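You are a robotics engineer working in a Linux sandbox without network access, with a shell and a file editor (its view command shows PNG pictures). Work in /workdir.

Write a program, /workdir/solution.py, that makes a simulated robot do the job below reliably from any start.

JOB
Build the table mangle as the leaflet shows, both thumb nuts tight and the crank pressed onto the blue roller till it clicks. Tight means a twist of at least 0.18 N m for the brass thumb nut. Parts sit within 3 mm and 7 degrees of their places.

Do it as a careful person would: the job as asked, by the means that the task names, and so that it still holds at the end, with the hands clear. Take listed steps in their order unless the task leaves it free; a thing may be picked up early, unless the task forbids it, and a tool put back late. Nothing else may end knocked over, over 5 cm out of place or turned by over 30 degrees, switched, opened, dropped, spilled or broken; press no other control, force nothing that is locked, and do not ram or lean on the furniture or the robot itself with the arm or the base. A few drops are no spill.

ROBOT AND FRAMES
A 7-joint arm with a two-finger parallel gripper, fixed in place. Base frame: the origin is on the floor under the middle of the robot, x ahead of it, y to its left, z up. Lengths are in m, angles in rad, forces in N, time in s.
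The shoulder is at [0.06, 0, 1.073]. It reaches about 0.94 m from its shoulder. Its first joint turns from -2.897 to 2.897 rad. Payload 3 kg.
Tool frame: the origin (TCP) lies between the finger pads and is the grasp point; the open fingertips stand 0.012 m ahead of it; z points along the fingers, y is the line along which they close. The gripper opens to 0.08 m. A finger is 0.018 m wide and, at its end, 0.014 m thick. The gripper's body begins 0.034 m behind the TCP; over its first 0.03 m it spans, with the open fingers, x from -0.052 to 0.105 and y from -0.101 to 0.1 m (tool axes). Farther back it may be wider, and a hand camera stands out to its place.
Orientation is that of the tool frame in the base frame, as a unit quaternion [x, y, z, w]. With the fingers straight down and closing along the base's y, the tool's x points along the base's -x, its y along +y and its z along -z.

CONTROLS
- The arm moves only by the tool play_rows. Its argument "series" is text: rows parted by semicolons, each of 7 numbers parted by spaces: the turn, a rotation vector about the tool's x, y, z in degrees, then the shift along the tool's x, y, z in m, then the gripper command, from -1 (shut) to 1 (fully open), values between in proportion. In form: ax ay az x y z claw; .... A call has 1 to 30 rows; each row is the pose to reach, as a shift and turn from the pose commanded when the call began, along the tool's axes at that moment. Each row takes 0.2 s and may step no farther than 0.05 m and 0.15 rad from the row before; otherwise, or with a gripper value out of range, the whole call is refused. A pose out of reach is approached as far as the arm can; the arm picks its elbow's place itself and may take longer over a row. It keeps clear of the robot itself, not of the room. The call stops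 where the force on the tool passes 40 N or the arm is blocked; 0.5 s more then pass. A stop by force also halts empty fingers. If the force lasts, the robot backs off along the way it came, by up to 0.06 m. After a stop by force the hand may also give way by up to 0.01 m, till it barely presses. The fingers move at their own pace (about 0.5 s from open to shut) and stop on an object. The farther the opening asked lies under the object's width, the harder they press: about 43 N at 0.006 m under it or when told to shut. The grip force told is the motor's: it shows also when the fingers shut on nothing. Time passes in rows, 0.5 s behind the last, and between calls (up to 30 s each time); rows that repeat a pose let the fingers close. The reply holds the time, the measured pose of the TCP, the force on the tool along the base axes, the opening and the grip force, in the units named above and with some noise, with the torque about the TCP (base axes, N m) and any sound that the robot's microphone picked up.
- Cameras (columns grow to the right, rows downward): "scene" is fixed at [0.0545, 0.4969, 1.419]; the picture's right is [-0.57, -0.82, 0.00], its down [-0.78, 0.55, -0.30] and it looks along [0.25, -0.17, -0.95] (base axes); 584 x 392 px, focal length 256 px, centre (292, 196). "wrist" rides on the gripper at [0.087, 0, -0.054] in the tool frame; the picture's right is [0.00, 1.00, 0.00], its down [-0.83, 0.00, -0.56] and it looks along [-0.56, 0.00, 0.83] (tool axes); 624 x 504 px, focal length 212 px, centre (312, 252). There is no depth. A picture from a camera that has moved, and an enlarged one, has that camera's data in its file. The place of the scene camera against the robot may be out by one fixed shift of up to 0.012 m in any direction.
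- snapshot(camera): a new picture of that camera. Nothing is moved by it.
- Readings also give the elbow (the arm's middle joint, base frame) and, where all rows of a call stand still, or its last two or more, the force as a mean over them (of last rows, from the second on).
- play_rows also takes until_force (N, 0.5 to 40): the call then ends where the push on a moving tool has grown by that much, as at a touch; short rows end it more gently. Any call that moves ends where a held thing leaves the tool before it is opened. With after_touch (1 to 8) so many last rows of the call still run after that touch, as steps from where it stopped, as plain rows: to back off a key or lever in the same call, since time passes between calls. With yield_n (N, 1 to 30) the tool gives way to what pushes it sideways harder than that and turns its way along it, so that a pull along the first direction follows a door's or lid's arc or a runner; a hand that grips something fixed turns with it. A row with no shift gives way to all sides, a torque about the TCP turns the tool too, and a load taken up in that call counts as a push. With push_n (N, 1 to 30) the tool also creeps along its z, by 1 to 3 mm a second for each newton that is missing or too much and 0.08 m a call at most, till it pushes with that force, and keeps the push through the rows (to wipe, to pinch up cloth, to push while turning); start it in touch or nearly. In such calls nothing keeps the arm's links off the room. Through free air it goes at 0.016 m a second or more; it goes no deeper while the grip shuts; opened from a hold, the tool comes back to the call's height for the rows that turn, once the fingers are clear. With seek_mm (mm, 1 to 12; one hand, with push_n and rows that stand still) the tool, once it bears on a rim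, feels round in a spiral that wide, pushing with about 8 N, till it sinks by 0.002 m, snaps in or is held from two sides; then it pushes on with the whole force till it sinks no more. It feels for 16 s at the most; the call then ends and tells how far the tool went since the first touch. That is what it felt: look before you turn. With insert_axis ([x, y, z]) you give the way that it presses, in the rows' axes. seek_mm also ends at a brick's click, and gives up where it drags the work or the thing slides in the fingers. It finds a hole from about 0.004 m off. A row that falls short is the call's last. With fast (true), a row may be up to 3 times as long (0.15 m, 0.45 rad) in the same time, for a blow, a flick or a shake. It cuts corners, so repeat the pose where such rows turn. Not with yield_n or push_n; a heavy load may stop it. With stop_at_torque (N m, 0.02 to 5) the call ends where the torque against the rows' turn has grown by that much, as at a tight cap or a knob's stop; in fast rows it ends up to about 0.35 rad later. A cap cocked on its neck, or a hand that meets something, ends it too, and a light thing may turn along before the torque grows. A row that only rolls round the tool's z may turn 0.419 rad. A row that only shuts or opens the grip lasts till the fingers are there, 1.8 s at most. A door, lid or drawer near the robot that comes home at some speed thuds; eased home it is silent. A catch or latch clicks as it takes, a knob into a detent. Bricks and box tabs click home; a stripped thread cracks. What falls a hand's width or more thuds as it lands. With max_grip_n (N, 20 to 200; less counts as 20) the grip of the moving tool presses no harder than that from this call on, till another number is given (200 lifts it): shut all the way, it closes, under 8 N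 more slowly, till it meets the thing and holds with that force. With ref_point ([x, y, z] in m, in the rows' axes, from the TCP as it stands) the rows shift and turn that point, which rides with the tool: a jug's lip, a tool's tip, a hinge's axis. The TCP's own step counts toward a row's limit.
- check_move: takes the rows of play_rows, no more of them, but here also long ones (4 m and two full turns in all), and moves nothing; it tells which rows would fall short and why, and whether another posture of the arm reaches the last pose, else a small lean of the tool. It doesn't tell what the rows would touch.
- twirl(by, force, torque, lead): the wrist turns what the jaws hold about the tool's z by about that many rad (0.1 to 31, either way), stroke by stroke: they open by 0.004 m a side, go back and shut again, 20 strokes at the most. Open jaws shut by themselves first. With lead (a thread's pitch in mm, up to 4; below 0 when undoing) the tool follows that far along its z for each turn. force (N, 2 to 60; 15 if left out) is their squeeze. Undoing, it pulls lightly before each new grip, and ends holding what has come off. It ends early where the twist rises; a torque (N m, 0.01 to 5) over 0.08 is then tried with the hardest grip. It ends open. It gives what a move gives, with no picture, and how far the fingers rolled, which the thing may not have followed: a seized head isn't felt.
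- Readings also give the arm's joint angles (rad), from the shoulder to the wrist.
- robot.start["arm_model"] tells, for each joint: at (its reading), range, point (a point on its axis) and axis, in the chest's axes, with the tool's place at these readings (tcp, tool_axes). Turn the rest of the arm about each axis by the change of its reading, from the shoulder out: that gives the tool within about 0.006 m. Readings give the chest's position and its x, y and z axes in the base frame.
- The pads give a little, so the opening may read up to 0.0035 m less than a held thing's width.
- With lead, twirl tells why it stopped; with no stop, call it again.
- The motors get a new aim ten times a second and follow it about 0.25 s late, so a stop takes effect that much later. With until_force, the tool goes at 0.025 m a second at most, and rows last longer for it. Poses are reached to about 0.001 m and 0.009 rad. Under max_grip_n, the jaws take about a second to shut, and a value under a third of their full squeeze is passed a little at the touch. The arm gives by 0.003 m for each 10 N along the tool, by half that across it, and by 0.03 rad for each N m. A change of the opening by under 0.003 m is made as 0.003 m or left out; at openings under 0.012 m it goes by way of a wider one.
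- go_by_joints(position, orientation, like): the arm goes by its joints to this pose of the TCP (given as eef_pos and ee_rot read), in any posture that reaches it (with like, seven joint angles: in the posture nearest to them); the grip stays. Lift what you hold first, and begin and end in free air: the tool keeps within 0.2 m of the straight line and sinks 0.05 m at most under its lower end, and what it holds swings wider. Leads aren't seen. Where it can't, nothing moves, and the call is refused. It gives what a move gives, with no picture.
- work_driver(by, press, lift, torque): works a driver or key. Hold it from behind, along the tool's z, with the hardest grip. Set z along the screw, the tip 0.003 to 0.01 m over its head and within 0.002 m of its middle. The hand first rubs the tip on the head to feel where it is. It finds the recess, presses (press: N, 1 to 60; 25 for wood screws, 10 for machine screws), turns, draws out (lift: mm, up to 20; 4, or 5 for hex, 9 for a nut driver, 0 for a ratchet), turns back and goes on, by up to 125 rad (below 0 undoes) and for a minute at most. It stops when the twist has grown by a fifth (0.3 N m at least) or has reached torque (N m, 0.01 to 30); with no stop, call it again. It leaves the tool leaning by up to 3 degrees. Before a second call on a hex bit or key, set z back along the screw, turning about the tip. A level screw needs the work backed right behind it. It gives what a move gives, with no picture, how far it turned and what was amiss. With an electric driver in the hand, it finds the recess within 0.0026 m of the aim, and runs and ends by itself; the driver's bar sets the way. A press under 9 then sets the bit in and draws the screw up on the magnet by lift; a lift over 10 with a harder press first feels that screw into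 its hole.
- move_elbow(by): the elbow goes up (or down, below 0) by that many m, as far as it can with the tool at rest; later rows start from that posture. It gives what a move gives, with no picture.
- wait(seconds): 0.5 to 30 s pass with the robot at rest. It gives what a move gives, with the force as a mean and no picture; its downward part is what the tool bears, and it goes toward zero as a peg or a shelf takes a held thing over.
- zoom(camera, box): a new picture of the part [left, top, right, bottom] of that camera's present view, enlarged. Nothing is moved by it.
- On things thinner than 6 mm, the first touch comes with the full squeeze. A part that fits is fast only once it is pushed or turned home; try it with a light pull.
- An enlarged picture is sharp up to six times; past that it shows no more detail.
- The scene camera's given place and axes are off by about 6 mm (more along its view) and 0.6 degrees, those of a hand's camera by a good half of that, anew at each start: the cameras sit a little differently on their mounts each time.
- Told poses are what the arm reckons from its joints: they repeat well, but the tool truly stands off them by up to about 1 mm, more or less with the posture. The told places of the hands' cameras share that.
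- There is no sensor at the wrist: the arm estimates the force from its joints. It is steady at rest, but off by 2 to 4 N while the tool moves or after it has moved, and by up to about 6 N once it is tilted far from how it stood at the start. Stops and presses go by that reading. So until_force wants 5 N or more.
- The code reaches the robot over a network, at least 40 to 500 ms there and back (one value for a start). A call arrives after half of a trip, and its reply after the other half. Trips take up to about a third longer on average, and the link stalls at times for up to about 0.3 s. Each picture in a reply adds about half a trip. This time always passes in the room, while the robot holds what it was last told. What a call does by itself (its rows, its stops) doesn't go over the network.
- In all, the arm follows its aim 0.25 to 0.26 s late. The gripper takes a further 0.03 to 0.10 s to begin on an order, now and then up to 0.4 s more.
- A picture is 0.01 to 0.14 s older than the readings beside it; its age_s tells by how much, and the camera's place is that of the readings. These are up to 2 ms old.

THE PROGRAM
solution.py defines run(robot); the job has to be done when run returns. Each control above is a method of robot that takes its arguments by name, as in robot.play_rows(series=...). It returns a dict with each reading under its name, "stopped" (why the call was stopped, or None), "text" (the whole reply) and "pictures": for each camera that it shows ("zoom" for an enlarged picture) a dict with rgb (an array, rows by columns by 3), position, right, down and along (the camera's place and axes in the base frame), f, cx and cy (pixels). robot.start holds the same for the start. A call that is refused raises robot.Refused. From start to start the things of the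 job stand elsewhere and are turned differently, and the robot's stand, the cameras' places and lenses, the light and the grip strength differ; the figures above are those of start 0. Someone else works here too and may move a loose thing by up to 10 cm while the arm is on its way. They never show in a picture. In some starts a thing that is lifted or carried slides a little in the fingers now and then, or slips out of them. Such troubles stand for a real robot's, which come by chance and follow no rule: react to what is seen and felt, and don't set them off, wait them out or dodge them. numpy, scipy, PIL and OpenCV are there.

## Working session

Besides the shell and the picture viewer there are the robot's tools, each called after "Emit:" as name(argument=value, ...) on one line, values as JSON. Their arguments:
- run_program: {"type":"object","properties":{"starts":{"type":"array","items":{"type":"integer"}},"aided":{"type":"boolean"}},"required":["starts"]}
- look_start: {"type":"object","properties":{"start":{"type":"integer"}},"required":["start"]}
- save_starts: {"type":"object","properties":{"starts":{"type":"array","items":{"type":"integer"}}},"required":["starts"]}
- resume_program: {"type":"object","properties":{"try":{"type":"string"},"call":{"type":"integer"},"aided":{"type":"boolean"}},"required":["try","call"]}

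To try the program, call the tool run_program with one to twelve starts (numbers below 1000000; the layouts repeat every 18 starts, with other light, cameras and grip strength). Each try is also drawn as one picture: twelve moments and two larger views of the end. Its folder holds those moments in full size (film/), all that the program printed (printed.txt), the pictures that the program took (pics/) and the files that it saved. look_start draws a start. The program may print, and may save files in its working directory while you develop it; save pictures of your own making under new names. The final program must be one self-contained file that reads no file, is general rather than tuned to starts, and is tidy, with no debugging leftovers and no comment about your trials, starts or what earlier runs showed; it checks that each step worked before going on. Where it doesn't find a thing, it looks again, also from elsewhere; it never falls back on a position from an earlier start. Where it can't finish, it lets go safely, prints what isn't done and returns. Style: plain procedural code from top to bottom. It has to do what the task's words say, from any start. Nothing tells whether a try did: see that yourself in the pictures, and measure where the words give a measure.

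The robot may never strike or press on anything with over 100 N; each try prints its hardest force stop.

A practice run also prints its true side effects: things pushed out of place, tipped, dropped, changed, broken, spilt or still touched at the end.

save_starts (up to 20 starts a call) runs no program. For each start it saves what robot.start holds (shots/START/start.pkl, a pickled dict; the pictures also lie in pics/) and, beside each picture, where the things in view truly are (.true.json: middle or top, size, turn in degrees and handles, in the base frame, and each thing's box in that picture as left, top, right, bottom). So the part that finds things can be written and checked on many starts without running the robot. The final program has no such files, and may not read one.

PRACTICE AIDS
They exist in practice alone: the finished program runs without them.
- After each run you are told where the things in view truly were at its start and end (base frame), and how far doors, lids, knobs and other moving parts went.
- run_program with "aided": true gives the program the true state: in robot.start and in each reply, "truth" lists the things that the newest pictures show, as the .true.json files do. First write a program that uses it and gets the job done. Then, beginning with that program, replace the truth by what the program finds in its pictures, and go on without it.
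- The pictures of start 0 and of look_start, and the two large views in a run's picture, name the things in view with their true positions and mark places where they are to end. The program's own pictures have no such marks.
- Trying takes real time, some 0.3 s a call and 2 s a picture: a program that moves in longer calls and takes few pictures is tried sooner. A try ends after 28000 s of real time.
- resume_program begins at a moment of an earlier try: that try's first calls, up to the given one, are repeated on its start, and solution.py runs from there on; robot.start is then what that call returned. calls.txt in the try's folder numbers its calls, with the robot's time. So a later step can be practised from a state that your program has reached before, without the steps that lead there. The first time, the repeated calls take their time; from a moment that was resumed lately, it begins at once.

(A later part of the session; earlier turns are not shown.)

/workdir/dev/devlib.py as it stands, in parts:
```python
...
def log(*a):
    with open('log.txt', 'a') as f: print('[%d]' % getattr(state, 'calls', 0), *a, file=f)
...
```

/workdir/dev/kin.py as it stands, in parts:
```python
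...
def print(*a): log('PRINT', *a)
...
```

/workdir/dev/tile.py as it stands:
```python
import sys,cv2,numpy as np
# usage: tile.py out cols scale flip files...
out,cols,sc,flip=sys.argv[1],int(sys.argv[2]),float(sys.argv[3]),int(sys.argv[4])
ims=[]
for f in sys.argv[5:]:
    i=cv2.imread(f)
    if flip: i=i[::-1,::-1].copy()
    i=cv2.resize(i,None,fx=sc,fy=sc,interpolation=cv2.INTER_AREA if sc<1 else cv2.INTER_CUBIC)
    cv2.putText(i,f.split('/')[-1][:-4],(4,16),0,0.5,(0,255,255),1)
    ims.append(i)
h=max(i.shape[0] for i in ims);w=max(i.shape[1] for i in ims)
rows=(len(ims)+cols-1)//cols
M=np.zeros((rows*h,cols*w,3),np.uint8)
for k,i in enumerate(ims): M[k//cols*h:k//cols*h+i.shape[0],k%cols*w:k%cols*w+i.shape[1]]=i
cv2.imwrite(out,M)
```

```bash
cd /workdir && grep -n "=====\ 13" -A140 runs/055_start151/log.txt | cut -c1-200 | head -220
```

```text
151:[650] ===== 13 feed shelf
152-[654]    feed shelf False e0.94 c1.00 lean 0 True
153-[654] match feed shelf 0.94 [  40. -179.   27.] lean 0 truth feed shelf T0 [-0.2 -0.8 -0.9]
154-[654] grip feed shelf [-65.   0.  29.] [ 0.91 -0.42  0.  ] tilt 62 30
155-[656] hover fit 0.97 [ 0.5 -0.3  0.5 -0.2 -0.3  0.1]
156-[658] feel 30.0 left -1.2 F [ 0.5  0.8 -0.8] None [-0.9  0.5 -0.6  0.1 -0.2  0.3]
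157-[659] gripped w 14.4 of 16.0 F [ 1.2  0.7 -0.9] [ 0.1  0.2 -0.2 -0.3 -0.1  0.3]
158-[660] swung 0.97/0.97 [-0.8  0.3 -0.8 -0.4 -0.1  0.3]
159-[660] in hand 0.97/0.97 w 14.4 [-0.8  0.3 -0.8 -0.4 -0.1  0.3] [-0.8  0.1 -0.3 -0.3  0.4  0.4]
160-[661] seat room 11.9
161-[665] swung 0.96/0.67 [-1.1  0.  -0.4  0.1 -1.2  0. ]
162-[665] in hand 0.96/0.96 w 14.4 [-0.   0.  -0.  -0.1  0.   0. ] [-0.1  0.1 -0.  -0.2  0.  -0.1]
163-[666] frame here 0.69 [-0.9 -0.4 -0.1 -0.  -0.1  0.1]
164-[672] feel 48.0 left 0.2 F [-0.2  3.  -3.4] None [-0.3 -0.2  0.3  0.1  0.  -0.2]
165-[673] frame here 0.67 [-1.6 -1.2 -0.6  0.  -0.1  0.3]
166-[676]    TEXT stopped in row 3: the force on the tool changed by as much as was asked; the commanded pose now lies on the row's line, as far along as the tool got
167-[676] feel 30.7 left 18.8 F [ 0.   3.  -2.7] stopped in row 3: the force on the tool  [-0.   0.2 18.8  0.3 -0.3  0.2]
168-[677]    TEXT stopped in row 2: the force on the tool changed by as much as was asked; the commanded pose now lies on the row's line, as far along as the tool got
169-[677] feel 18.8 left 18.3 F [ 0.3  0.9 -0.6] stopped in row 2: the force on the tool  [-0.3 -0.8 18.3  0.3 -0.6  0.2]
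170-[681]    TEXT stopped in row 2: the force on the tool changed by as much as was asked; the commanded pose now lies on the row's line, as far along as the tool got
171-[681] feel 23.3 left 18.8 F [ 1.6  1.6 -1.2] stopped in row 2: the force on the tool  [-1.  -0.5 18.8  0.2 -0.4  0.2]
172-[682]    TEXT stopped in row 2: the force on the tool changed by as much as was asked; the commanded pose now lies on the row's line, as far along as the tool got
173-[682] feel 18.8 left 18.8 F [ 1.9  1.3 -1.4] stopped in row 2: the force on the tool  [-0.9 -0.6 18.8  0.2 -0.4  0.2]
174-[686]    TEXT stopped in row 3: the force on the tool changed by as much as was asked; the commanded pose now lies on the row's line, as far along as the tool got
175-[686] feel 23.8 left 18.8 F [ 0.2  1.3 -0.3] stopped in row 3: the force on the tool  [-0.7 -0.6 18.8  0.3 -0.3  0.2]
176-[687]    TEXT stopped in row 2: the force on the tool changed by as much as was asked; the commanded pose now lies on the row's line, as far along as the tool got
177-[687] feel 18.8 left 18.8 F [ 0.4  1.2 -0.7] stopped in row 2: the force on the tool  [-0.8 -0.5 18.8  0.3 -0.3  0.2]
178-[691]    TEXT stopped in row 3: the force on the tool changed by as much as was asked; the commanded pose now lies on the row's line, as far along as the tool got
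179-[691] feel 23.8 left 18.5 F [-0.2  2.9 -2. ] stopped in row 3: the force on the tool  [-1.1 -0.  18.5  0.3 -0.3  0.2]
180-[692]    TEXT stopped in row 2: the force on the tool changed by as much as was asked; the commanded pose now lies on the row's line, as far along as the tool got
181-[692] feel 18.5 left 18.6 F [ 0.9  1.8 -1.1] stopped in row 2: the force on the tool  [-0.3  0.  18.6  0.3 -0.3  0.2]
182-[696]    TEXT stopped in row 3: the force on the tool changed by as much as was asked; the commanded pose now lies on the row's line, as far along as the tool got
183-[696] feel 23.6 left 18.9 F [ 0.8  2.  -0.1] stopped in row 3: the force on the tool  [-0.8 -0.1 18.9  0.2 -0.4  0.2]
184-[697]    TEXT stopped in row 2: the force on the tool changed by as much as was asked; the commanded pose now lies on the row's line, as far along as the tool got
185-[697] feel 18.9 left 18.9 F [ 1.4  2.5 -0.7] stopped in row 2: the force on the tool  [-0.7 -0.  18.9  0.2 -0.4  0.2]
186-[701]    TEXT stopped in row 2: the force on the tool changed by as much as was asked; the commanded pose now lies on the row's line, as far along as the tool got
187-[701] feel 23.9 left 17.7 F [-0.3  1.9 -1. ] stopped in row 2: the force on the tool  [-0.  -0.1 17.7  0.4 -0.7  0.2]
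188-[702] feel 17.7 left 13.5 F [-0.7  3.1  2.3] None [-1.  -0.4 13.5  0.4 -1.4  0.4]
189-[703] TROUBLE the feed shelf has caught with its far leg
190-[703] CHECKPOINT cpu 90
191-[707] whole frame 0.75 [-2.7  3.  -0.1  0.1  0.  -1.1]
192-[707] FRAME MOVED 0.75 [-2.7  3.   0.   0.   0.  -1.1]
193-[707] seat room 11.9
194-[710] swung 0.13/0.15 [-1.1 -0.  -0.3 -0.  -1.5  0. ]
195-[710] in hand 0.13/0.27 w 14.2 [ 0. -0.  0.  0. -0.  0.] [-4.2  0.1  1.3  0.2 -7.   0. ]
196-[710] in hand 0.27/0.71 w 14.2 [-4.2  0.1  1.3  0.2 -7.   0. ] [-39.5  -0.1 -17.5  -0.6 -47.6  -0.1]
197-[710] seat room -1.0
198-[710] TROUBLE the hand has no room to put the feed shelf in as it holds it
199-[710] CHECKPOINT cpu 92
200-[710] put down feed shelf [ -71.43 -180.82   88.39] tilt 34 lean 75
201-[712] feel 20.0 left -0.8 F [-0.3  1.5 -2.6] None [-1.4 -0.  -0.8  0.2  0.  -0. ]
202-[717] whole frame 0.71 [-0.2 -0.2  0.1  0.   0.  -0.1]
203-[721]    feed shelf False e0.77 c1.00 lean 74 True
204-[721]    feed shelf True e0.79 c1.00 lean 75 True
205-[721] match feed shelf 0.79 [ -25. -198.   15.] lean 75 truth feed shelf T74 [-1.3  0.  -0.7]
206-[721] grip feed shelf [65. -0. 27.] [-0.98  0.21  0.  ] tilt -12 30
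207-[724] hover fit 0.82 [-0.6 -0.9 -0.1 -0.6 -0.   0.5]
208-[726] feel 30.0 left -0.3 F [ 0.2 -0.1  1.2] None [-0.6 -0.2 -0.3  0.1  0.   0.1]
209-[727] gripped w 14.9 of 16.0 F [-0.1  0.1  1.3] [-0.3  0.6 -0.2 -0.1 -0.1  0.1]
210-[728] swung 0.86/0.86 [ 2.   0.6 -0.7 -0.   0.4 -0.2]
211-[728] in hand 0.86/0.96 w 14.9 [ 2.   0.6 -0.7 -0.   0.4 -0.2] [ 3.5 -0.1  2.2  0.6  4.2  0.6]
212-[729] seat room 11.9
213-[731] swung 0.12/0.12 [-1.5 -0.  -0.7  0.  -3.  -0. ]
214-[731] in hand 0.12/0.23 w 14.3 [ 0. -0. -0. -0.  0. -0.] [ 8.2 -0.   3.5 -0.2  7.7 -0.2]
215-[731] in hand 0.12/0.36 w 14.3 [ 0. -0. -0. -0.  0. -0.] [10.7 -0.   0.   0.1 -0.1 -0.3]
216-[731] seat room 4.1
217-[733] swung 0.28/0.31 [ 1.5  0.   0.   0.   3.  -0. ]
218-[733] in hand 0.28/0.46 w 14.3 [-0. -0. -0. -0.  0. -0.] [ 3.8  0.   3.   0.4  0.6 -0. ]
219-[733] in hand 0.46/0.45 w 14.3 [ 3.8  0.   3.   0.4  0.6 -0. ] [ 3.3  0.   3.8  0.3  0.5 -0.1]
220-[733] seat room 3.1
221-[735] swung 0.35/0.37 [-0.9  0.   0.   0.  -1.4 -0.1]
222-[735] in hand 0.35/0.48 w 14.3 [-0.  0. -0.  0.  0.  0.] [6.7 0.  2.1 0.  7.7 1.1]
223-[735] in hand 0.35/0.50 w 14.3 [-0.  0. -0.  0.  0.  0.] [ 2.4  0.  -0.3  0.3  0.2  0.4]
224-[735] seat room -1.0
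225-[735] TROUBLE the hand has no room to put the feed shelf in as it holds it
226-[735] CHECKPOINT cpu 115
227-[738] whole frame 0.72 [-0.4  0.2 -0.   0.   0.  -0.2]
228-[738] seat room -1.0
229-[738] TROUBLE the hand has no room to put the feed shelf in as it holds it
230-[738] CHECKPOINT cpu 116
231-[738] put down feed shelf [ 133.92 -215.05   57.9 ] tilt -14 lean 75
232-[738] DETOUR [ 0.64  0.26 -0.68  1.94  0.19  1.   -0.09] [ -3.   -12.03 290.  ] [ 133.92 -215.05   77.9 ] 19.1500101562469
233-[738] CHECKPOINT cpu 116
234-[741] feel 20.0 left 0.4 F [-0.1 -1.1  1.9] None [-0.3  0.1  0.4 -0.2  0.3  0.2]
235-[745] whole frame 0.73 [-0.3 -0.3 -0.1  0.   0.  -0.1]
236-[749]    feed shelf False e0.83 c1.00 lean 74 True
237-[749]    feed shelf True e0.83 c1.00 lean 74 True
238-[749] match feed shelf 0.83 [  77. -224.   15.] lean 74 truth feed shelf T74 [ 0.7  0.  -0.6]
239-[749] grip feed shelf [-65.   0.  27.] [-0.98 -0.21  0.  ] tilt -12 24
240-[751] hover fit 0.89 [ 0.4 -0.6  0.  -0.1  0.3 -0.2]
241-[753] feel 30.0 left 0.5 F [0.3 0.4 1.3] None [-0.4  0.5  0.6  0.1  0.1  0.1]
242-[754] gripped w 14.8 of 16.0 F [0.4 0.6 1.6] [ 0.5  0.3  0.7 -0.  -0.   0.1]
243-[755] swung 0.96/0.96 [ 0.1 -0.1  0.2 -0.1 -0.1  0.3]
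244-[755] in hand 0.96/0.96 w 14.8 [ 0.1 -0.1  0.2 -0.1 -0.1  0.3] [-0.1  0.   0.1 -0.2 -0.4  0.2]
245-[756] seat room 9.6
246-[759] swung 0.09/0.11 [-1.6  0.  -0.8  0.  -3.  -0. ]
247-[759] in hand 0.09/0.22 w 14.3 [ 0.  0.  0.  0. -0.  0.] [ 2.2  0.1  1.8 -0.8 -0.6  0.5]
248-[759] in hand 0.09/0.46 w 14.3 [ 0.  0.  0.  0. -0.  0.] [23.  -0.1 10.8 -0.9 20.2 -0.5]
249-[759] seat room 0.4
250-[759] TROUBLE the hand has no room to put the feed shelf in as it holds it
251-[759] CHECKPOINT cpu 137
252-[762] whole frame 0.76 [-0.2 -0.1  0.   0.   0.  -0.2]
253-[762] seat room 0.4
254-[762] TROUBLE the hand has no room to put the feed shelf in as it holds it
255-[762] CHECKPOINT cpu 138
256-[762] put down feed shelf [  52.78 -206.5    25.83] tilt 42 lean 1
257-[765]    TEXT stopped in row 5: the force on the tool changed by as much as was asked; the commanded pose now lies on the row's line, as far along as the tool got
258-[765] feel 20.0 left 3.6 F [0.9 0.8 0.3] stopped in row 5: the force on the tool  [ 0.2 -0.   3.6  0.   1.  -0.1]
259-[766]    TEXT stopped in row 1: the force on the tool changed by as much as was asked; the commanded pose now lies on the row's line, as far along as the tool got
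260-[766] feel 3.6 left 3.1 F [0.9 1.4 0.1] stopped in row 1: the force on the tool  [0.3 0.2 3.1 0.  1.1 0.2]
261-[771] whole frame 0.72 [-0.5  0.1  0.5  0.   0.  -0.2]
262-[775]    feed shelf False e0.30 c0.65 lean 62 False
263-[775]    feed shelf True e0.36 c0.96 lean 112 False
264-[775] match None 0.50 [ -20. -210.   28.] None truth feed shelf T180 [-58.8  12.4   0. ]
265-[779]    feed shelf False e0.21 c0.85 lean 93 False
266-[779]    feed shelf True e0.29 c0.31 lean 58 True
267-[779] match None 0.50 [ -20. -210.   28.] None truth feed shelf T180 [-58.8  12.4   0. ]
268-[785] frame in survey 0.80 [-0.1  0.5 -0.6  0.   0.  -0.4]
269-[785]    large feed shelf 0.93 [  -9. -151.   28.]
270-[789]    feed shelf False e0.88 c1.00 lean 180 True
271-[789]    feed shelf True e0.88 c1.00 lean 180 True
272-[789] match feed shelf 0.88 [  -8. -151.   28.] lean 180 truth feed shelf T180 [ 0.4 -0.3  0.4]
273-[789] survey, large done; missing []
274-[789] survey done; missing []
275-[793]    feed shelf False e0.88 c1.00 lean 180 True
276-[793]    feed shelf True e0.87 c1.00 lean 180 True
277-[793] match feed shelf 0.88 [  -8. -151.   28.] lean 180 truth feed shelf T180 [ 0.4 -0.3  0.5]
278-[793] grip feed shelf [65  0 25] [1. 0. 0.] tilt -25 30
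279-[795] hover fit 0.85 [ 0.7  0.  -0.2 -0.4 -0.2 -0.7]
280-[797] feel 30.0 left -0.6 F [-0.9  0.  -0.2] None [-0.   1.  -0.2 -0.  -0.3  0.1]
281-[798] gripped w 16.0 of 16.0 F [-0.9 -0.2 -0.2] [ 0.9 -0.  -0.  -0.2  0.   0.1]
282-[799] swung 0.81/0.81 [ 0.2  0.  -0.9  0.2 -0.3 -0. ]
283-[799] in hand 0.81/0.84 w 16.0 [ 0.2  0.  -0.9  0.2 -0.3 -0. ] [ 0.5  0.1 -1.4  0.2 -0.6 -0.1]
284-[800] put down feed shelf [  36.91 -178.36   24.03] tilt 60 lean 96
285-[803] feel 20.0 left -0.2 F [ 0.1  1.7 -2.8] None [-0.1  0.5 -0.2  0.1 -0.   0.2]
286-[810]    feed shelf False e0.76 c1.00 lean 75 True
287-[810]    feed shelf True e0.78 c1.00 lean 75 True
288-[810] match feed shelf 0.78 [ -16. -216.   15.] lean 75 truth feed shelf T74 [-1.3 -0.6 -0.7]
289-[810] grip feed shelf [65. -0. 27.] [-0.98  0.21  0.  ] tilt -12 30
290-[813] hover fit 0.77 [ 0.2 -0.9  0.3 -0.4 -0.2  0.3]
291-[815] feel 30.0 left -0.5 F [-0.9  0.3  1.2] None [ 0.2  0.5 -0.5 -0.   0.3  0.2]grep: warning: stray \ before white space
```

```bash
cd /workdir && cat > dev/sh4.py <<'E'
import glob,re
for f in sorted(glob.glob('runs/0[3-5]*/log.txt')):
    t=open(f).read()
    if '13 feed shelf' not in t: continue
    seg=t.split('13 feed shelf')[1]
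    L=seg.split('\n')
    out=[]
    for l in L:
        if 'frame here' in l: out.append(l.split('frame here')[1].strip()[:26].replace('  ',' '))
        if 'frame shifted' in l: out.append('S')
        if 'WENT IN' in l: out.append('WENT'+l.split('shelf')[1].split('tool')[0])
        if 'TROUBLE' in l: out.append('TROUBLE '+l.split('TROUBLE')[1][:40]); break
        if 'SITS' in l: out.append('SITS'+l.split('shelf')[1][:5]+l[l.find('truth')+5:]); break
    print(f[5:-8].ljust(14),' | '.join(out))
E
python dev/sh4.py | tail -75
```

```text
033_start58    TROUBLE  the hand has no room to put the feed sh
034_start58    0.84 [ 0.5 -0.3 0. -0.  | 0.88 [ 0.7 -0.1 0.4 0.  | SITS 0.78 [0.1 0.6 0.1] T0 frame [-0.8  0.2  0.6]
035_start84    0.88 [ 0.1 0.2 0.3 0.  | 0.93 [ 0. -0.2 0.6 0.  | SITS 0.96 [ 0.7 -0.1  0.1] T0 frame [ 0.4 -0.2  0.1]
036_start72    0.80 [-0.2 0.2 0.4 0.  | 0.94 [-0.1 -0.1 0.9 0.  | SITS 0.85 [-0.8 -0.1  0.1] T0 frame [-0.2 -0.   0.5]
036_start77    0.83 [ 0.1 -1.1 0.1 0.  | 0.85 [-0.2 -0.9 0.5 0.  | SITS 0.97 [0.2 0.6 0. ] T0 frame [ 0.1 -0.5 -0. ]
036_start82    0.87 [ 0.3 -0.5 0.7 0.  | 0.91 [ 0.5 -0.4 0.9 0.  | SITS 0.81 [ 0.1 -0.1  0. ] T0 frame [ 0.1 -1.   0.3]
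036_start83    0.85 [-0.6 0.4 -0.3 -0.  | 0.93 [-0.3 0.1 0.1 -0.  | SITS 0.96 [0.2 0.6 0. ] T0 frame [-0.1  0.1  0. ]
037_start102   TROUBLE  no feed shelf was found
037_start105   0.75 [-0.1 -0.9 0.3 0.  | 0.90 [ 0. -1.  0.3 0.  | SITS 0.98 [0.  0.6 0.1] T0 frame [ 0.  -0.6  0.1]
037_start107   0.86 [ 0.4 0.4 1.1 0.  | 0.95 [ 0.4 0.4 1.3 0.  | SITS 0.97 [-0.4 -0.1  0. ] T0 frame [ 0.  -0.  -0.1]
037_start92    0.84 [-1.5 -0.6 -1.  0.  | 0.86 [-1.5 -0.7 -0.9 -0.  | SITS 0.97 [ 0.  -0.   0.1] T0 frame [-1.1 -0.1  0.1]
037_start96    0.87 [-0.1 -0.  0.7 -0.  | 0.94 [-0.3 0.1 1.1 0.  | SITS 0.86 [ 0.7 -0.1  0.1] T0 frame [-0.1 -0.2  0.4]
037_start98    0.86 [ 0.4 0.5 0.8 0.  | TROUBLE  the feed shelf has slipped out of the f
038_start98    SITS 0.32 [ 11.4 -15.  -17.9] T58 frame [ 0.2 -0.4  0. ]
039_start102   TROUBLE  the mangle's frame does not show where 
040_start102   0.88 [-0.2 0.  0.1 0.  | 0.94 [-0.2 0.2 0.4 0.  | SITS 0.97 [-0.   0.6  0. ] T0 frame [-0.4  0.1 -0. ]
041_start108   0.87 [ 0.7 -0.5 0.3 0.  | 0.92 [ 0.8 -0.3 0.2 0.  | SITS 0.96 [-0.7 -0.1  0.1] T0 frame [ 0.6  0.1 -0. ]
041_start109   0.90 [ 1. -0.6 0.1 0.  | 0.86 [ 1.4 -0.8 0.3 0.  | SITS 0.98 [ 0.7 -0.1  0.1] T0 frame [ 0.3 -0.3  0.6]
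041_start111   0.88 [ 0.4 -0.5 -0.2 0.  | 0.83 [ 0.4 -0.6 -0.6 0.  | SITS 0.97 [-0.4  0.6  0.1] T0 frame [ 0.4  0.1 -0.1]
041_start112   0.88 [-0.1 -0.1 1.2 0.  | 0.82 [ 0.2 -0.3 1.7 0.1  | WENT 2 [-0. -1. -0.]  | SITS 0.84 [-0.7 -0.1  0.1] T0 frame [ 0.4 -0.3  0.8]
041_start113   0.89 [ 0.1 -0.  0.6 0.  | 0.89 [ 0.1 -0.  0.8 0.1  | WENT 2 [ 0. -1.  0.]  | SITS 0.96 [ 0.3 -0.8  0.1] T0 frame [0.2 0.1 0.3]
041_start117   0.80 [ 0. -0.9 0.1 0.  | 0.87 [-0.2 -1.  0.1 0.1  | SITS 0.97 [ 0.3 -0.1  0.1] T0 frame [-0.3 -0.2 -0.1]
041_start118   0.85 [ 0.8 -0.5 1.5 0.1  | 0.87 [ 0.7 -0.6 1.2 0.1  | SITS 0.96 [-0.4 -0.1  0. ] T0 frame [ 0.4 -0.4  0.1]
041_start120   0.81 [-0.  0.6 0.5 0.  | 0.89 [ 0.4 0.6 0.8 0.  | SITS 0.96 [-0.1  0.6  0.1] T0 frame [-0.3  0.6 -0.3]
041_start121   0.88 [ 0.4 0.4 0.4 0.  | 0.87 [ 0.3 0.1 0.3 0.  | SITS 0.87 [-0.7 -0.1  0.1] T0 frame [-0.2 -0.3  0.6]
041_start122   0.87 [-0. -0.4 0.3 0.  | 0.93 [ 0. -0.4 0.4 0.1  | SITS 0.97 [1.  0.6 0.1] T0 frame [ 0.1 -0.3  0.1]
041_start124   0.78 [ 0.2 0.7 0.3 -0.  | 0.88 [-0.1 0.6 0.1 0.  | WENT 1 [ 0. -1.  0.]  | SITS 0.90 [-0.7 -0.1  0.1] T0 frame [-0.2 -0.1  0.1]
042_start115   0.62 [-1.6 0.5 -0.4 0.  | 0.70 [-1.2 -0.6 -0.9 0.1  | WENT 3 [ 0.  -1.8 -0. ]  | SITS 0.92 [0.6 0.  0. ] T0 frame [-1.   0.1  0. ]
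042_start125   0.80 [-0.1 -0.4 0.5 0.  | 0.87 [ 0. -0.3 0.5 0.1  | SITS 0.95 [-0.4 -0.1  0.1] T0 frame [ 0.  -0.5  0.5]
042_start126   TROUBLE  the feed shelf has slipped out of the f
042_start127   0.75 [-0.6 0.2 0.7 0.  | 0.86 [-0.6 0.1 0.5 0.1  | SITS 0.94 [0.  0.6 0.1] T0 frame [-0.4 -0.2  0.3]
042_start129   0.88 [ 0.1 -0.8 0.4 0.  | 0.89 [-0.3 -1.  0.1 0.1  | SITS 0.97 [-0.3  0.6  0.1] T0 frame [-0.1 -0.3  0. ]
042_start130   0.80 [-0.1 0. -0.3 0.  | 0.89 [-0.2 0.1 -0.2 0.  | WENT 2 [-0. -1.  0.]  | SITS 0.85 [-0.  -0.8  0.1] T0 frame [-0.1  0.1  0.5]
042_start131   0.89 [ 0.4 0.5 0.3 -0.  | 0.92 [ 0.5 0.3 0.4 0.  | WENT 2 [ 0. -1.  0.]  | SITS 0.96 [ 0.3 -0.8  0.1] T0 frame [0.2 0.  0.3]
042_start132   TROUBLE  the hand has no room to put the feed sh
042_start134   0.66 [ 0.4 1.3 -0.6 -0.  | 0.92 [ 0.6 1.4 -0.5 0.  | SITS 0.95 [-0.7 -0.1  0. ] T0 frame [-0.2  0.  -0.1]
042_start135   0.89 [ 0.1 0.1 -0.1 -0.  | 0.92 [ 0.1 0.2 -0.1 -0.  | SITS 0.98 [0.3 1.3 0. ] T0 frame [-0.   0.4 -0.4]
048_start128   0.87 [ 0.4 0.9 0.3 -0.  | 0.93 [ 0.3 1.  0.6 0.  | WENT 1 [ 0. -1. -0.]  | SITS 0.96 [-0.  -0.   0.1] T0 frame [ 0.2  1.  -0. ]
049_start10    0.86 [-0.7 -0.6 -0.3 -0.  | 0.90 [-0.7 -0.5 -0.5 -0.  | SITS 0.96 [-0.7  0.6  0. ] T0 frame [-0.5 -0.4  0.2]
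049_start1003  0.85 [ 0.8 -0.3 0.3 0.  | 0.91 [ 0.8 -0.5 0.4 0.1  | SITS 0.89 [-0.6 -0.1  0.1] T0 frame [ 0.4 -0.7  0. ]
049_start1013  0.84 [ 0.1 0.2 0.7 -0.  | 0.85 [ 0.  0.1 0.4 0.  | SITS 0.94 [-1.2  0.6  0.1] T0 frame [0.  0.1 0.2]
049_start1034  0.88 [-0.4 0.  0.2 0.  | 0.92 [-0.3 -0.  0.1 0.  | WENT 1 [ 0. -1.  0.]  | SITS 0.95 [-0.8 -0.1  0.1] T0 frame [-0.5 -0.2 -0.1]
049_start1036  0.78 [ 0.1 -0.2 0.2 0.  | 0.91 [ 0.4 -0.6 0.2 0.  | SITS 0.96 [ 0.7 -0.8  0.1] T0 frame [ 0.2 -0.2  0.2]
049_start1043  0.88 [ 0.5 0.2 -0. -0.  | 0.89 [ 0.6 0. -0.1 0.  | SITS 0.96 [ 1.  -0.1  0. ] T0 frame [ 0.2  0.2 -0.2]
049_start1065  0.89 [-1.  0.2 0.8 0.1  | 0.88 [-1.  0.1 0.9 0.1  | SITS 0.97 [-0.4 -0.8  0.1] T0 frame [-0.6  0.  -0.1]
049_start1076  S | 0.78 [-0.4 -2.5 -0.4 -0.  | 0.87 [-0.1 -2.3 -0.4 -0.  | SITS 0.96 [ 0.3 -0.2  0.1] T0 frame [ 0.2 -0.4  0.2]
049_start1078  0.81 [-0.2 0.4 0.6 0.  | 0.89 [-0.1 0.1 0.9 0.1  | SITS 0.97 [-0.  -0.9  0.1] T0 frame [-0.4  0.2  0.5]
049_start133   0.90 [ 0.3 -0.3 0.7 0.  | 0.87 [ 0.2 -0.4 0.8 0.  | WENT 2 [0. 1. 0.]  | SITS 0.43 [-2.3  2.9 12.1] T5 frame [0.1 0.1 0.4]
049_start5     0.86 [-0.  0.9 1.1 0.  | 0.80 [-0.3 0.5 0.8 0.1  | SITS 0.89 [-0.5 -0.1  0.1] T0 frame [-0.3 -0.   0.5]
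050_start133   SITS 0.94 [-2.3  3.4 12.1] T5 frame [0.  0.3 0.5]
051_start136   S | 0.89 [ 0.4 1.1 1.7 -0.  | 0.93 [ 0.6 1.1 2. -0.  | SITS 0.89 [0.  0.4 0. ] T0 frame [ 0.7 -1.3  0. ]
051_start137   0.86 [-0.1 0.4 0.5 0.  | 0.92 [ 0.1 0.2 0.8 0.  | SITS 0.96 [-1.2  1.1  0.1] T0 frame [-0.3 -0.2  0.1]
051_start139   0.85 [ 0.2 0.  0.9 0.  | 0.93 [ 0.2 -0.  0.9 0.1  | SITS 0.87 [0.1 1.1 0.1] T0 frame [ 0.3 -0.   0.5]
051_start140   0.87 [ 0.2 0.7 -0. -0.  | 0.90 [ 0.2 0.5 -0.1 0.  | SITS 0.96 [0.3 0.4 0.1] T0 frame [ 0.2  0.4 -0.4]
051_start141   0.86 [-0.7 -0.1 0.5 0.  | 0.92 [-0.5 -0.5 0.4 0.1  | SITS 0.96 [ 0.  -0.3  0.1] T0 frame [-0.3 -0.4  0.1]
051_start142   0.89 [-0.1 0.1 0.5 0.  | 0.85 [-0.1 -0.4 1.1 0.1  | SITS 0.97 [-0.   1.1  0.1] T0 frame [-0.  -0.3  0.1]
051_start143   TROUBLE  the feed shelf has slipped out of the f
051_start144   0.88 [-0.2 0.2 -0.1 -0.  | 0.92 [-0.2 0.5 0.1 -0.  | SITS 0.86 [-0.   1.1  0. ] T0 frame [0.1 0.  0.2]
051_start145   0.89 [-0. -0.5 0.5 0.  | 0.88 [ 0.5 -0.6 0.5 0.1  | SITS 0.97 [-0.7  0.4  0.1] T0 frame [ 0.4 -0.1  0.1]
051_start146   0.87 [-0.5 1.3 -0. -0.1  | 0.94 [-0.4 1.4 -0.1 -0.1  | SITS 0.97 [-0.9  0.5  0. ] T0 frame [-0.7  1.2 -0.2]
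051_start147   0.88 [ 0.2 -0.2 0.2 0.  | 0.91 [-0.3 -0.2 0.3 0.  | SITS 0.95 [-0.3  1.1  0.1] T0 frame [ 0.1 -0.1 -0.5]
052_start138   0.90 [-0.5 -0.4 0.  0.  | 0.92 [-0.2 -0.4 -0.6 0.1  | SITS 0.97 [0.7 0.4 0.1] T0 frame [-0.4 -0.  -0.3]
053_start148   0.87 [-0.8 0.2 -0.1 0.  | 0.90 [-0.8 0.2 -0.2 0.  | SITS 0.84 [0.7 0.4 0.1] T0 frame [-0.6  0.6  0.2]
053_start149   0.88 [ 0.2 -0.  0.2 0.  | 0.92 [ 0.3 -0.  0.4 0.  | SITS 0.99 [-0.5  0.4  0.1] T0 frame [ 0.1 -0.  -0.3]
053_start150   0.88 [ 0.5 0.5 0.8 0.  | 0.84 [ 0.9 0.2 0.5 0.  | WENT 6 [ 0.  -1.8  0. ]  | SITS 0.53 [-0.8  6.   0.1] T1 frame [0.3 0.2 0.4]
053_start152   0.89 [-0.3 -0.6 -0.4 0.  | 0.92 [-0.2 -0.5 -0.5 0.  | SITS 0.97 [-0.   1.1  0.1] T0 frame [ 0.3  0.1 -0.2]
053_start153   0.78 [ 0.4 0.2 0.5 -0.  | 0.87 [ 0.2 0.2 0.4 0.  | SITS 0.96 [0.4 0.4 0.1] T0 frame [0.2 0.4 0.2]
053_start154   0.83 [-0.3 -0.9 0.8 0.  | 0.89 [-0.3 -0.8 0.8 0.1  | SITS 0.97 [-0.   0.4  0.1] T0 frame [-0.7 -0.4 -0.2]
053_start155   0.85 [-0.8 0.2 0.1 -0.  | 0.89 [-1. -0.1 0.3 0.  | SITS 0.96 [-0.4  0.4  0. ] T0 frame [-0.3  0.3  0.2]
053_start156   0.87 [ 0.1 -0.9 0.6 0.  | 0.91 [ 0.6 -1.1 0.6 0.1  | SITS 0.96 [-0.8  0.4  0.1] T0 frame [-0.3 -0.5  0.4]
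053_start157   0.80 [-0.1 -0.2 0.1 0.  | 0.92 [-0. -0.1 0.3 0.  | SITS 0.87 [0.7 0.4 0.1] T0 frame [-0.   0.3  0.5]
053_start158   0.88 [ 0.5 0.3 0. -0.  | 0.93 [ 0.8 0.2 0.4 0.  | SITS 0.97 [-0.5  1.1  0.1] T0 frame [ 0.1 -0.1  0. ]
053_start159   0.86 [-0.2 -0.2 -0.2 0.  | 0.89 [-0.2 -0.3 0.  0.  | SITS 0.98 [-0.7  0.4  0. ] T0 frame [-0.3 -0.1  0. ]
054_start150   SITS 0.78 [-0.8  6.   0.1] T1 frame [0.1 0.4 0.6]
055_start151   0.69 [-0.9 -0.4 -0.1 -0.  | 0.67 [-1.6 -1.2 -0.6 0.  | TROUBLE  the feed shelf has caught with its far 
```

```bash
cd /workdir && cat src/40_see.py src/45_frame.py; cat dev/devlib.py | head -150; ls runs/055_start151 | tr '\n' ' ' | head -c 2500
```

```text
# ---------------------------------------------------------------- pictures, and fitting shapes to their edges

WRIST_SIZE = np.array([624, 504])


@cache
def hand_shapes(opening):
    pads, fingers = hand_solids(opening)
    return make_shape(pads, 0.8), make_shape(fingers, 2.5)


def as_view(picture):
    """A picture with its camera's pose; for the hand's camera that is set right by the measured mount."""
    axes = Rotation.from_matrix(np.c_[picture["right"], picture["down"], picture["along"]]).as_matrix()
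    told = pose(picture["position"], axes)
    tool = told @ inv(CAMERA)
    pads, fingers = hand_shapes(round(state.width, 1))
    return SimpleNamespace(rgb=picture["rgb"], soft=cv2.GaussianBlur(picture["rgb"].astype(np.float32), (0, 0), 0.8),
                           told=told, camera=told @ state.mount, tool=tool, f=picture["f"], pads=pads,
                           centre=np.array([picture["cx"], picture["cy"]]), screens=[(fingers, tool), (BODY, tool)])


def project(view, points):
    Q = apply(inv(view.camera), points)
    return Q[..., :2] / np.maximum(Q[..., 2:], 0.01) * view.f + view.centre


def rays_to_height(view, pixels, z):
    """Where the pixels' rays meet the level z."""
    flat = (np.asarray(pixels) - view.centre) / view.f
    ray = np.concatenate([flat, np.ones_like(flat[..., :1])], -1) @ view.camera[:3, :3].T
    return view.camera[:3, 3] + ray * (z - view.camera[2, 3]) / np.minimum(ray[..., 2:], -0.02)


def sample(image, pixels):
    at = (pixels - 0.5).astype(np.float32)
    return cv2.remap(image, at[..., 0], at[..., 1], cv2.INTER_LINEAR, borderMode=cv2.BORDER_REPLICATE)


def inside(view, pixels, border=4):
    return ((pixels > border) & (pixels < np.array(view.rgb.shape[1::-1]) - border)).all(-1)


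def photo(points, margin=8):
    """A picture of the hand's camera, enlarged so that it just holds the points and a margin in millimetres."""
    Q = apply(inv(state.tool @ CAMERA @ state.mount), np.reshape(points, (-1, 3)))
    scale = state.focal / np.maximum(Q[:, 2:], 0.03)
    pixels = Q[:, :2] * scale + WRIST_SIZE / 2
    low = np.clip((pixels - margin * MM * scale).min(0), 0, WRIST_SIZE)
    high = np.clip((pixels + margin * MM * scale).max(0), 0, WRIST_SIZE)
    half = WRIST_SIZE / 2 * np.clip(((high - low) / WRIST_SIZE).max(), 1 / 6, 0.95)
    middle = np.clip((low + high) / 2, half, WRIST_SIZE - half)
    reply = state.robot.zoom(camera="wrist", box=[int(round(v)) for v in (*(middle - half), *(middle + half))])
    return as_view(reply["pictures"]["zoom"])


def edge_points(shape, T, view, screens):
    """The shape's edge points that show: in the camera's frame, in pixels, and their normals in the picture."""
    index = seen_edges(shape, T, view.camera[:3, 3], screens)
    to_camera = inv(view.camera) @ T
    Q = apply(to_camera, shape["p"][index])
    flat = Q[:, :2] / np.maximum(Q[:, 2:], 0.01)
    along = shape["along"][index] @ to_camera[:3, :3].T
    normal = unit(along[:, :2] - flat * along[:, 2:])[:, ::-1] * [-1, 1]
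    pixels = flat * view.f + view.centre
    keep = inside(view, pixels) & (Q[:, 2] > 0.02)
    return Q[keep], pixels[keep], normal[keep]


def nearest_edges(view, pixels, normal, reach):
    """How many pixels along its normal each point lies from a picture edge, and that edge's contrast."""
    steps = np.arange(-reach - 2, reach + 3)
    across = pixels[:, None] + steps[None, :, None] * normal[:, None]
    sideways = normal[:, None, ::-1] * [-1, 1]
    profile = sum(sample(view.soft, across + k * sideways) for k in (-2, 0, 2)) / 3
    slope = np.linalg.norm(profile[:, 2:] - profile[:, :-2], axis=2) / 2
    before, here, after = slope[:, :-2], slope[:, 1:-1], slope[:, 2:]
    contrast = ((here >= before) & (here > after)) * here / (profile[:, 2:-2].mean(2) + 25)
    best = (np.minimum(contrast, 0.15) * np.exp(-0.5 * (steps[2:-2] / (0.6 * reach)) ** 2)).argmax(1)
    pick = np.arange(len(best)), best
    between = 0.5 * (before - after)[pick] / np.minimum((before - 2 * here + after)[pick], -1e-6)
    return steps[2:-2][best] + np.clip(between, -0.5, 0.5), contrast[pick]


def trust(mm, degrees, axes=np.eye(3)):
    """The weight of a belief about a pose that holds to so many millimetres and degrees along the axes."""
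    spread = np.r_[np.broadcast_to(mm, 3) * MM, np.radians(np.broadcast_to(degrees, 3))]
    both_axes = np.kron(np.eye(2), axes[:3, :3])
    return both_axes @ np.diag(spread ** -2.0) @ both_axes.T


def fit(shape, T, views, belief, reaches=(3, 2, 1.5, 1, 0.7, 0.5), screens=(), anchor=None):
    """Draws a shape onto the edges in the views, searching so many millimetres round it in turn.
    Gives the pose, the share of the shape's edge points that lie on a picture edge, and the pose's weight."""
    anchor = T if anchor is None else anchor
    for reach_mm in reaches:
        H, b, hits = np.zeros((6, 6)), np.zeros(6), [np.zeros(5)]
        for view in views:
            Q, pixels, normal = edge_points(shape, T, view, [*view.screens, *screens])
            if len(Q) < 5:
                continue
            per_mm = view.f * MM / np.median(Q[:, 2])
            reach = max(3, int(reach_mm * per_mm))
            offset, contrast = nearest_edges(view, pixels, normal, reach)
            rate = np.c_[normal, -(normal * Q[:, :2]).sum(1) / Q[:, 2]] * (view.f / Q[:, 2:]) @ view.camera[:3, :3].T
            J = np.c_[rate, np.cross(apply(view.camera, Q) - T[:3, 3], rate)]
            weight = np.clip((contrast - 0.01) / 0.04, 0, 1) / (1 + (offset / (0.4 * reach)) ** 2) / 4
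            H += J.T @ (J * weight[:, None])
            b += J.T @ (weight * offset)
            hits.append(np.clip((contrast - 0.015) / 0.03, 0, 1) * (np.abs(offset) < max(1.3, 0.4 * per_mm)))
        T = nudge(T, np.linalg.solve(H + belief, b + belief @ gap(anchor, T)))
    return T, np.concatenate(hits).mean(), H


def best_fit(shape, guesses, views, belief, reaches, screens=()):
    return max((fit(shape, T, views, belief, reaches, screens) for T in guesses), key=lambda result: result[1])


def silhouette(view, shape, T):
    mask = np.zeros(view.rgb.shape[:2], np.uint8)
    for solid in shape["solids"]:
        pixels = np.clip(project(view, apply(T, solid)) - 0.5, -4000, 4000)
        cv2.fillConvexPoly(mask, cv2.convexHull(np.int32(pixels * 8)), 1, shift=3)
    return mask


def edge_maps(view, shrink):
    """For eight directions of an edge's normal, how surely one lies at each pixel of the shrunk picture."""
    small = cv2.resize(view.rgb.astype(np.float32), None, fx=1 / shrink, fy=1 / shrink, interpolation=cv2.INTER_AREA)
    small = cv2.GaussianBlur(small, (0, 0), 0.8)
    down, right = np.gradient(small, axis=(0, 1))
    a = np.arange(8)[:, None, None, None] * np.pi / 8
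    slope = np.linalg.norm(np.cos(a) * right + np.sin(a) * down, axis=3)
    return np.clip((slope / (small.mean(2) + 25) - 0.02) / 0.08, 0, 1) * (slope / (slope.max(0) + 1e-6)) ** 6


def search(shape, guesses, view, cell, window, keep, tint=None):
    """Slides each guess over the picture, in steps of cell and by up to window millimetres; gives the best few as
    (score, pose). With a tint, the pixels of the right colour, the shape's first solid has to lie on those."""
    middle, body = shape["corners"].mean(0), shape["solids"][0]
    core = 0.3 * body.mean(0) + 0.7 * body[::1 + len(body) // 12]
    if not guesses:
        return []
    per_mm = view.f * MM / np.median([apply(inv(view.camera) @ T, middle)[2] for T in guesses[::7]])
    shrink = max(1, cell * per_mm)
    reach = int(window * per_mm / shrink) + 1
    maps = edge_maps(view, shrink)
    tint = np.ones_like(maps[0]) if tint is None else cv2.resize(np.float32(tint), maps.shape[:0:-1])
    maps = np.pad([*maps, tint], ((0, 0), (reach + 1,) * 2, (reach + 1,) * 2)).astype(np.float32)
    slides = np.mgrid[-reach:reach + 1, -reach:reach + 1].reshape(2, -1).T

    def slid(layers, pixels):
        column, row = (pixels / shrink).astype(int).T + reach + 1
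        at = np.ravel_multi_index((layers, row, column), maps.shape, mode="clip")
        return maps.take(at[:, None] + slides @ [1, maps.shape[2]], mode="clip").mean(0)

    found = []
    for T in guesses:
        _, pixels, normal = edge_points(shape, T, view, ())
        if len(pixels) < 20:
            continue
        some = np.linspace(0, len(pixels) - 1, min(len(pixels), 90)).astype(int)
        direction = np.round(np.arctan2(normal[some, 1], normal[some, 0]) * 8 / np.pi).astype(int) % 8
        scores = slid(direction, pixels[some]) * (0.2 + 0.8 * slid(8, project(view, apply(T, core))))
        centre = apply(T, middle)
        moved = rays_to_height(view, project(view, centre) + slides[scores.argmax()] * shrink, centre[2])
        found.append((scores.max(), pose(moved - centre) @ T))
    return sorted(found, key=lambda item: -item[0])[:keep]

# ---------------------------------------------------------------- finding the frame and measuring the camera's mount

def red_patches(view, size):
    """The pixels that have the frame's red all round them."""
    r, g, b = np.moveaxis(view.soft + 8, -1, 0)
    red = (r > 1.55 * g) & (np.abs(g - b) < 0.3 * (r - g))
    return cv2.erode(red.astype(np.uint8), np.ones((size, size), np.uint8)) > 0


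def bench_heading(pictures):
    """In which direction from the shoulder the red parts lie, going by the first pictures."""
    points = [state.tool[:3, 3]]
    for view in map(as_view, pictures.values()):
        pixels = np.argwhere(red_patches(view, 3))[:, ::-1]
        points += list(rays_to_height(view, pixels, state.shoulder[2] - 0.32))
    return np.mean(np.percentile([heading(point - state.shoulder) for point in points], (2, 70)))


def frame_guesses(view):
    """Poses that the frame may have, going by the largest red patches in a view from well above it."""
    rows, columns = np.nonzero(red_patches(view, 13))
    cells, counts = np.unique(np.c_[columns, rows] // 36, axis=0, return_counts=True)
    seeds = (cells[np.argsort(-counts)[:8]] + 0.5) * 36
    return [pose(rays_to_height(view, seed, view.camera[2, 3] - depth)) @ turn(Z, yaw)
            for seed in seeds for depth in (0.41, 0.45, 0.49) for yaw in range(0, 360, 8)]


def adjust_mount(frame_fits, pad_fits):
    """Sets the camera's mount and the frame's pose so that all the fits, each a (view, pose, weight), agree."""
    terms = []
    for fits, doubt in (frame_fits, trust(0.5, 0.08)), (pad_fits, trust(0.1, 0.5)):
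        for view, T, H in fits:
            weight = np.linalg.inv(np.linalg.inv(H + trust(50, 20)) + np.linalg.inv(doubt))
            terms.append((view, inv(view.camera) @ T, np.linalg.cholesky(weight).T, fits is pad_fits))

    def misses(d):
        mount, frame = nudge(np.eye(4), d[:6]), nudge(state.frame, d[6:])
        rows = [root @ gap(view.told @ mount @ seen, view.tool if pads else frame) for view, seen, root, pads in terms]
        return np.concatenate(rows + [np.sqrt(trust(4, 0.5)) @ d[:6], frame[:2, 2] / np.radians(0.02)])

    d = least_squares(misses, np.zeros(12), x_scale=MM).x
    state.mount, state.frame = nudge(np.eye(4), d[:6]), nudge(state.frame, d[6:])
    return misses(d)


def calibrate(frame_views, pad_views):
    """Measures the mount from views of the frame and of the finger pads; gives the worst share of edges found."""
    frame_fits, pad_fits = [], []
    for wide in True, True, True, False, False:
        shares = []
        for fits, views in (frame_fits, frame_views), (pad_fits, pad_views):
            fits.clear()
            for view in views:
                view.camera = view.told @ state.mount
                if views is frame_views:
                    shape, middle, offsets = FRAME, state.frame, box((-4, 4), (-4, 4), (0,))
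                    belief, reaches = trust(10, 2), (8, 6, 4, 3, 2, 1.5, 1)[0 if wide else 4:]
                else:
                    view.screens = []
                    shape, middle, offsets = view.pads, view.tool, box((-3, 3), (-2, 0, 2), range(-8, 9, 2))
                    belief, reaches = trust(3, 0.5), (2, 1.5, 1, 0.7, 0.5, 0.3)[0 if wide else 3:]
                guesses = [middle] + [middle @ shift(*offset) for offset in offsets if wide]
                T, share, H = best_fit(shape, guesses, [view], belief, reaches)
                fits.append((view, T, H))
                shares.append(share)
            misses = adjust_mount(frame_fits, pad_fits)
        log('calibrated', np.round(shares, 2), 'chi %.0f' % (misses ** 2).sum(), g6(state.mount, np.eye(4))) if not wide else None  # dev
    return min(shares)

# ---- dev helpers
import json, os, time
np.set_printoptions(precision=2, suppress=True, linewidth=190)
TRUTH = []; CP = None
NAME = {'mangle gutter':'gutter','drive roller':'blue roller','coil spring':'spring','mangle top bar':'top bar','brass thumb nut':'thumb nut','black roller crank':'crank'}
def g6(A, B): d = gap(A, B); return np.r_[d[:3] / MM, np.degrees(d[3:])].round(1)
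def log(*a):
    with open('log.txt', 'a') as f: print('[%d]' % getattr(state, 'calls', 0), *a, file=f)
def show(view, shape, T, back=0):
    im = view.rgb[:, :, ::-1].copy()
    if shape is not None:
        for p in edge_points(SHAPES[shape] if isinstance(shape, str) else shape, T, view, view.screens)[1]:
            cv2.circle(im, tuple(int(round(x * 8)) for x in p - .5), 7, (0, 255, 0), -1, cv2.LINE_AA, 3)
    cv2.imwrite('s%03d.jpg' % (state.calls - back), im)
def keep_view(v, name, **extra):
    cv2.imwrite(name + '.png', v.rgb[:, :, ::-1])
    json.dump(dict(position=v.told[:3,3].tolist(), right=v.told[:3,0].tolist(), down=v.told[:3,1].tolist(), along=v.told[:3,2].tolist(), f=v.f, cx=v.centre[0], cy=v.centre[1], width=state.width, **extra), open(name + '.json', 'w'))
def keep_views(views, name):
    for i, v in enumerate(views): keep_view(v, '%s%03d_%d' % (name, state.calls, i))
    checkpoint(quiet=True)
def checkpoint(quiet=False):
    import pickle
    d = {k: getattr(state, k) for k in ('mount','frame','aim','opening','focal','arm','shoulder','grey','calls','way_back','faults','surveys','unfound','joints','failed','leaflet','board') if hasattr(state, k)}
    d.update(built=[(p.name, p.T) for p in state.built], loose=[(p.name, p.T) for p in state.loose], held=state.held, truth=TRUTH, slipped=state.slipped and (state.slipped.name, state.slipped.T))
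    pickle.dump(d, open('cp%03d.pkl' % state.calls, 'wb'))
    if not quiet: log('CHECKPOINT cpu %.0f' % time.process_time())
def nearest_truth(p, name=None):
    ts = [t for t in TRUTH if t['call'] >= state.calls - 2 and t['n'] in SHAPES and name in (None, t['n'])]
    return min(ts, key=lambda t: np.linalg.norm(t['centre'] - p)) if ts else None
def seen_log(best, score, spot, views):
    p = centre_of(best) if best else spot; t = nearest_truth(p)
    log('match', best and best.name, '%.2f' % score, on_board(p).round(), best and 'lean %.0f' % lean_of(best.name, best.T), t and 'truth %s T%d %s' % (t['n'], t['tilt'], ((p - t['centre']) / MM).round(1)))
    show(views[1], best and best.name, best and best.T)
    if not best or score < .7 or (t and t['n'] != best.name): keep_views(views, 'close')
def built_log(part, step, rel, share, views, T, frame):
    t = nearest_truth(centre_of(part), part.name); o = offset_of(rel, step); F = [u for u in TRUTH if 'frame' in u['n']]
    tr = ''
    if t and F:
        R = state.frame[:3, :3]; tr = 'truth %s T%d' % ((((np.array(t['centre']) - F[0]['centre']) @ R) / MM + [0, -9, 79] - apply(step.place, middle_of(part.name)) / MM).round(1), t['tilt'])
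    log('SITS %s %.2f' % (part.name, share), o[0].round(1), '%.1f' % o[1], tr, 'frame', g6(inv(state.frame) @ frame @ step.place, step.place)[:3]); show(views[1], part.name, T)
    if share < .6: keep_views(views, 'sits')
class Spy:
    def __init__(s, r): s.r = r; s.start = r.start; s.Refused = r.Refused; state.calls = 0; s.eat(r.start)
    def eat(s, rep):
        for t in rep.get('truth') or []:
            n = NAME.get(t['name'], t['name'])
            TRUTH[:] = [u for u in TRUTH if not (u['n'] == n and (n not in SMALL or np.linalg.norm(np.subtract(u['centre'], t['centre'])) < .01))] + [dict(t, n=n, call=state.calls)]
        return rep
    def __getattr__(s, n):
        def f(**k):
            state.calls += 1; rep = s.eat(getattr(s.r, n)(**k))
            with open('replies.txt', 'a') as g: print(state.calls, n, {a: b for a, b in k.items() if a != 'series'}, rep['text'].replace('\n', ' | ') if n != 'zoom' else '', file=g)
            if n != 'zoom':
                tail = rep['text'].split('chest axes')[-1].partition('\n')[2].replace('\n', ' | ')
                tail = ' | '.join(t for t in tail.split(' | ') if not t.startswith('stops so far'))
                if tail and n != 'twirl' and not ('until_force' in k and tail.startswith('stopped in row') and 'grown' in tail and 'heard' not in tail): log('   TEXT', tail[:200])
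            return rep
        return f
def resume(robot):
    import pickle, base64
    d = pickle.loads(base64.b64decode(CP))
    vars(state).update(robot=robot, heard='', unfound=None, slipped=None, failed=[]); note(robot.start)
    TRUTH[:] = d.pop('truth', TRUTH); d.pop('joints', None)
    for k, v in d.items(): setattr(state, k, [Part(*p) for p in v] if k in ('built', 'loose') else v and Part(*v) if k == 'slipped' else v)
def report():
    log('END', state.faults, 'cpu %.0f' % time.process_time(), 't', state.reply['t'])
calls.txt close775_0.json close775_0.png close775_1.json close775_1.png close779_0.json close779_0.png close779_1.json close779_1.png cp387.pkl cp477.pkl cp511.pkl cp565.pkl cp609.pkl cp650.pkl cp703.pkl cp710.pkl cp735.pkl cp738.pkl cp759.pkl cp762.pkl cp775.pkl cp779.pkl cp785.pkl cp820.pkl cp825.pkl film film.png log.txt pics printed.txt replies.txt s391.jpg s395.jpg s399.jpg s401.jpg s405.jpg s414.jpg s418.jpg s421.jpg s425.jpg s436.jpg s440.jpg s443.jpg s447.jpg s450.jpg s451.jpg s458.jpg s459.jpg s472.jpg s473.jpg s477.jpg s481.jpg s483.jpg s487.jpg s491.jpg s492.jpg s501.jpg s511.jpg s515.jpg s519.jpg s521.jpg s525.jpg s529.jpg s530.jpg s561.jpg s565.jpg s569.jpg s571.jpg s575.jpg s578.jpg s579.jpg s609.jpg s613.jpg s617.jpg s619.jpg s623.jpg s626.jpg s627.jpg s634.jpg s650.jpg s654.jpg s656.jpg s660.jpg s665.jpg s666.jpg s673.jpg s707.jpg s710.jpg s717.jpg s721.jpg s724.jpg s728.jpg s731.jpg s733.jpg s735.jpg s738.jpg s745.jpg s749.jpg s751.jpg s755.jpg s759.jpg s762.jpg s771.jpg s775.jpg s779.jpg s789.jpg s793.jpg s795.jpg s799.jpg s810.jpg s813.jpg s817.jpg s820.jpg s823.jpg solution.py wide785_0.json wide785_0.png wide785_1.json wide785_1.png wide785_2.json wide785_2.png 
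```

```bash
cd /workdir && python dev/tile.py dev/t.png 2 1 0 runs/055_start151/s665.jpg runs/055_start151/s666.jpg runs/055_start151/s673.jpg runs/055_start151/s707.jpg
```

```text
(no output)
```

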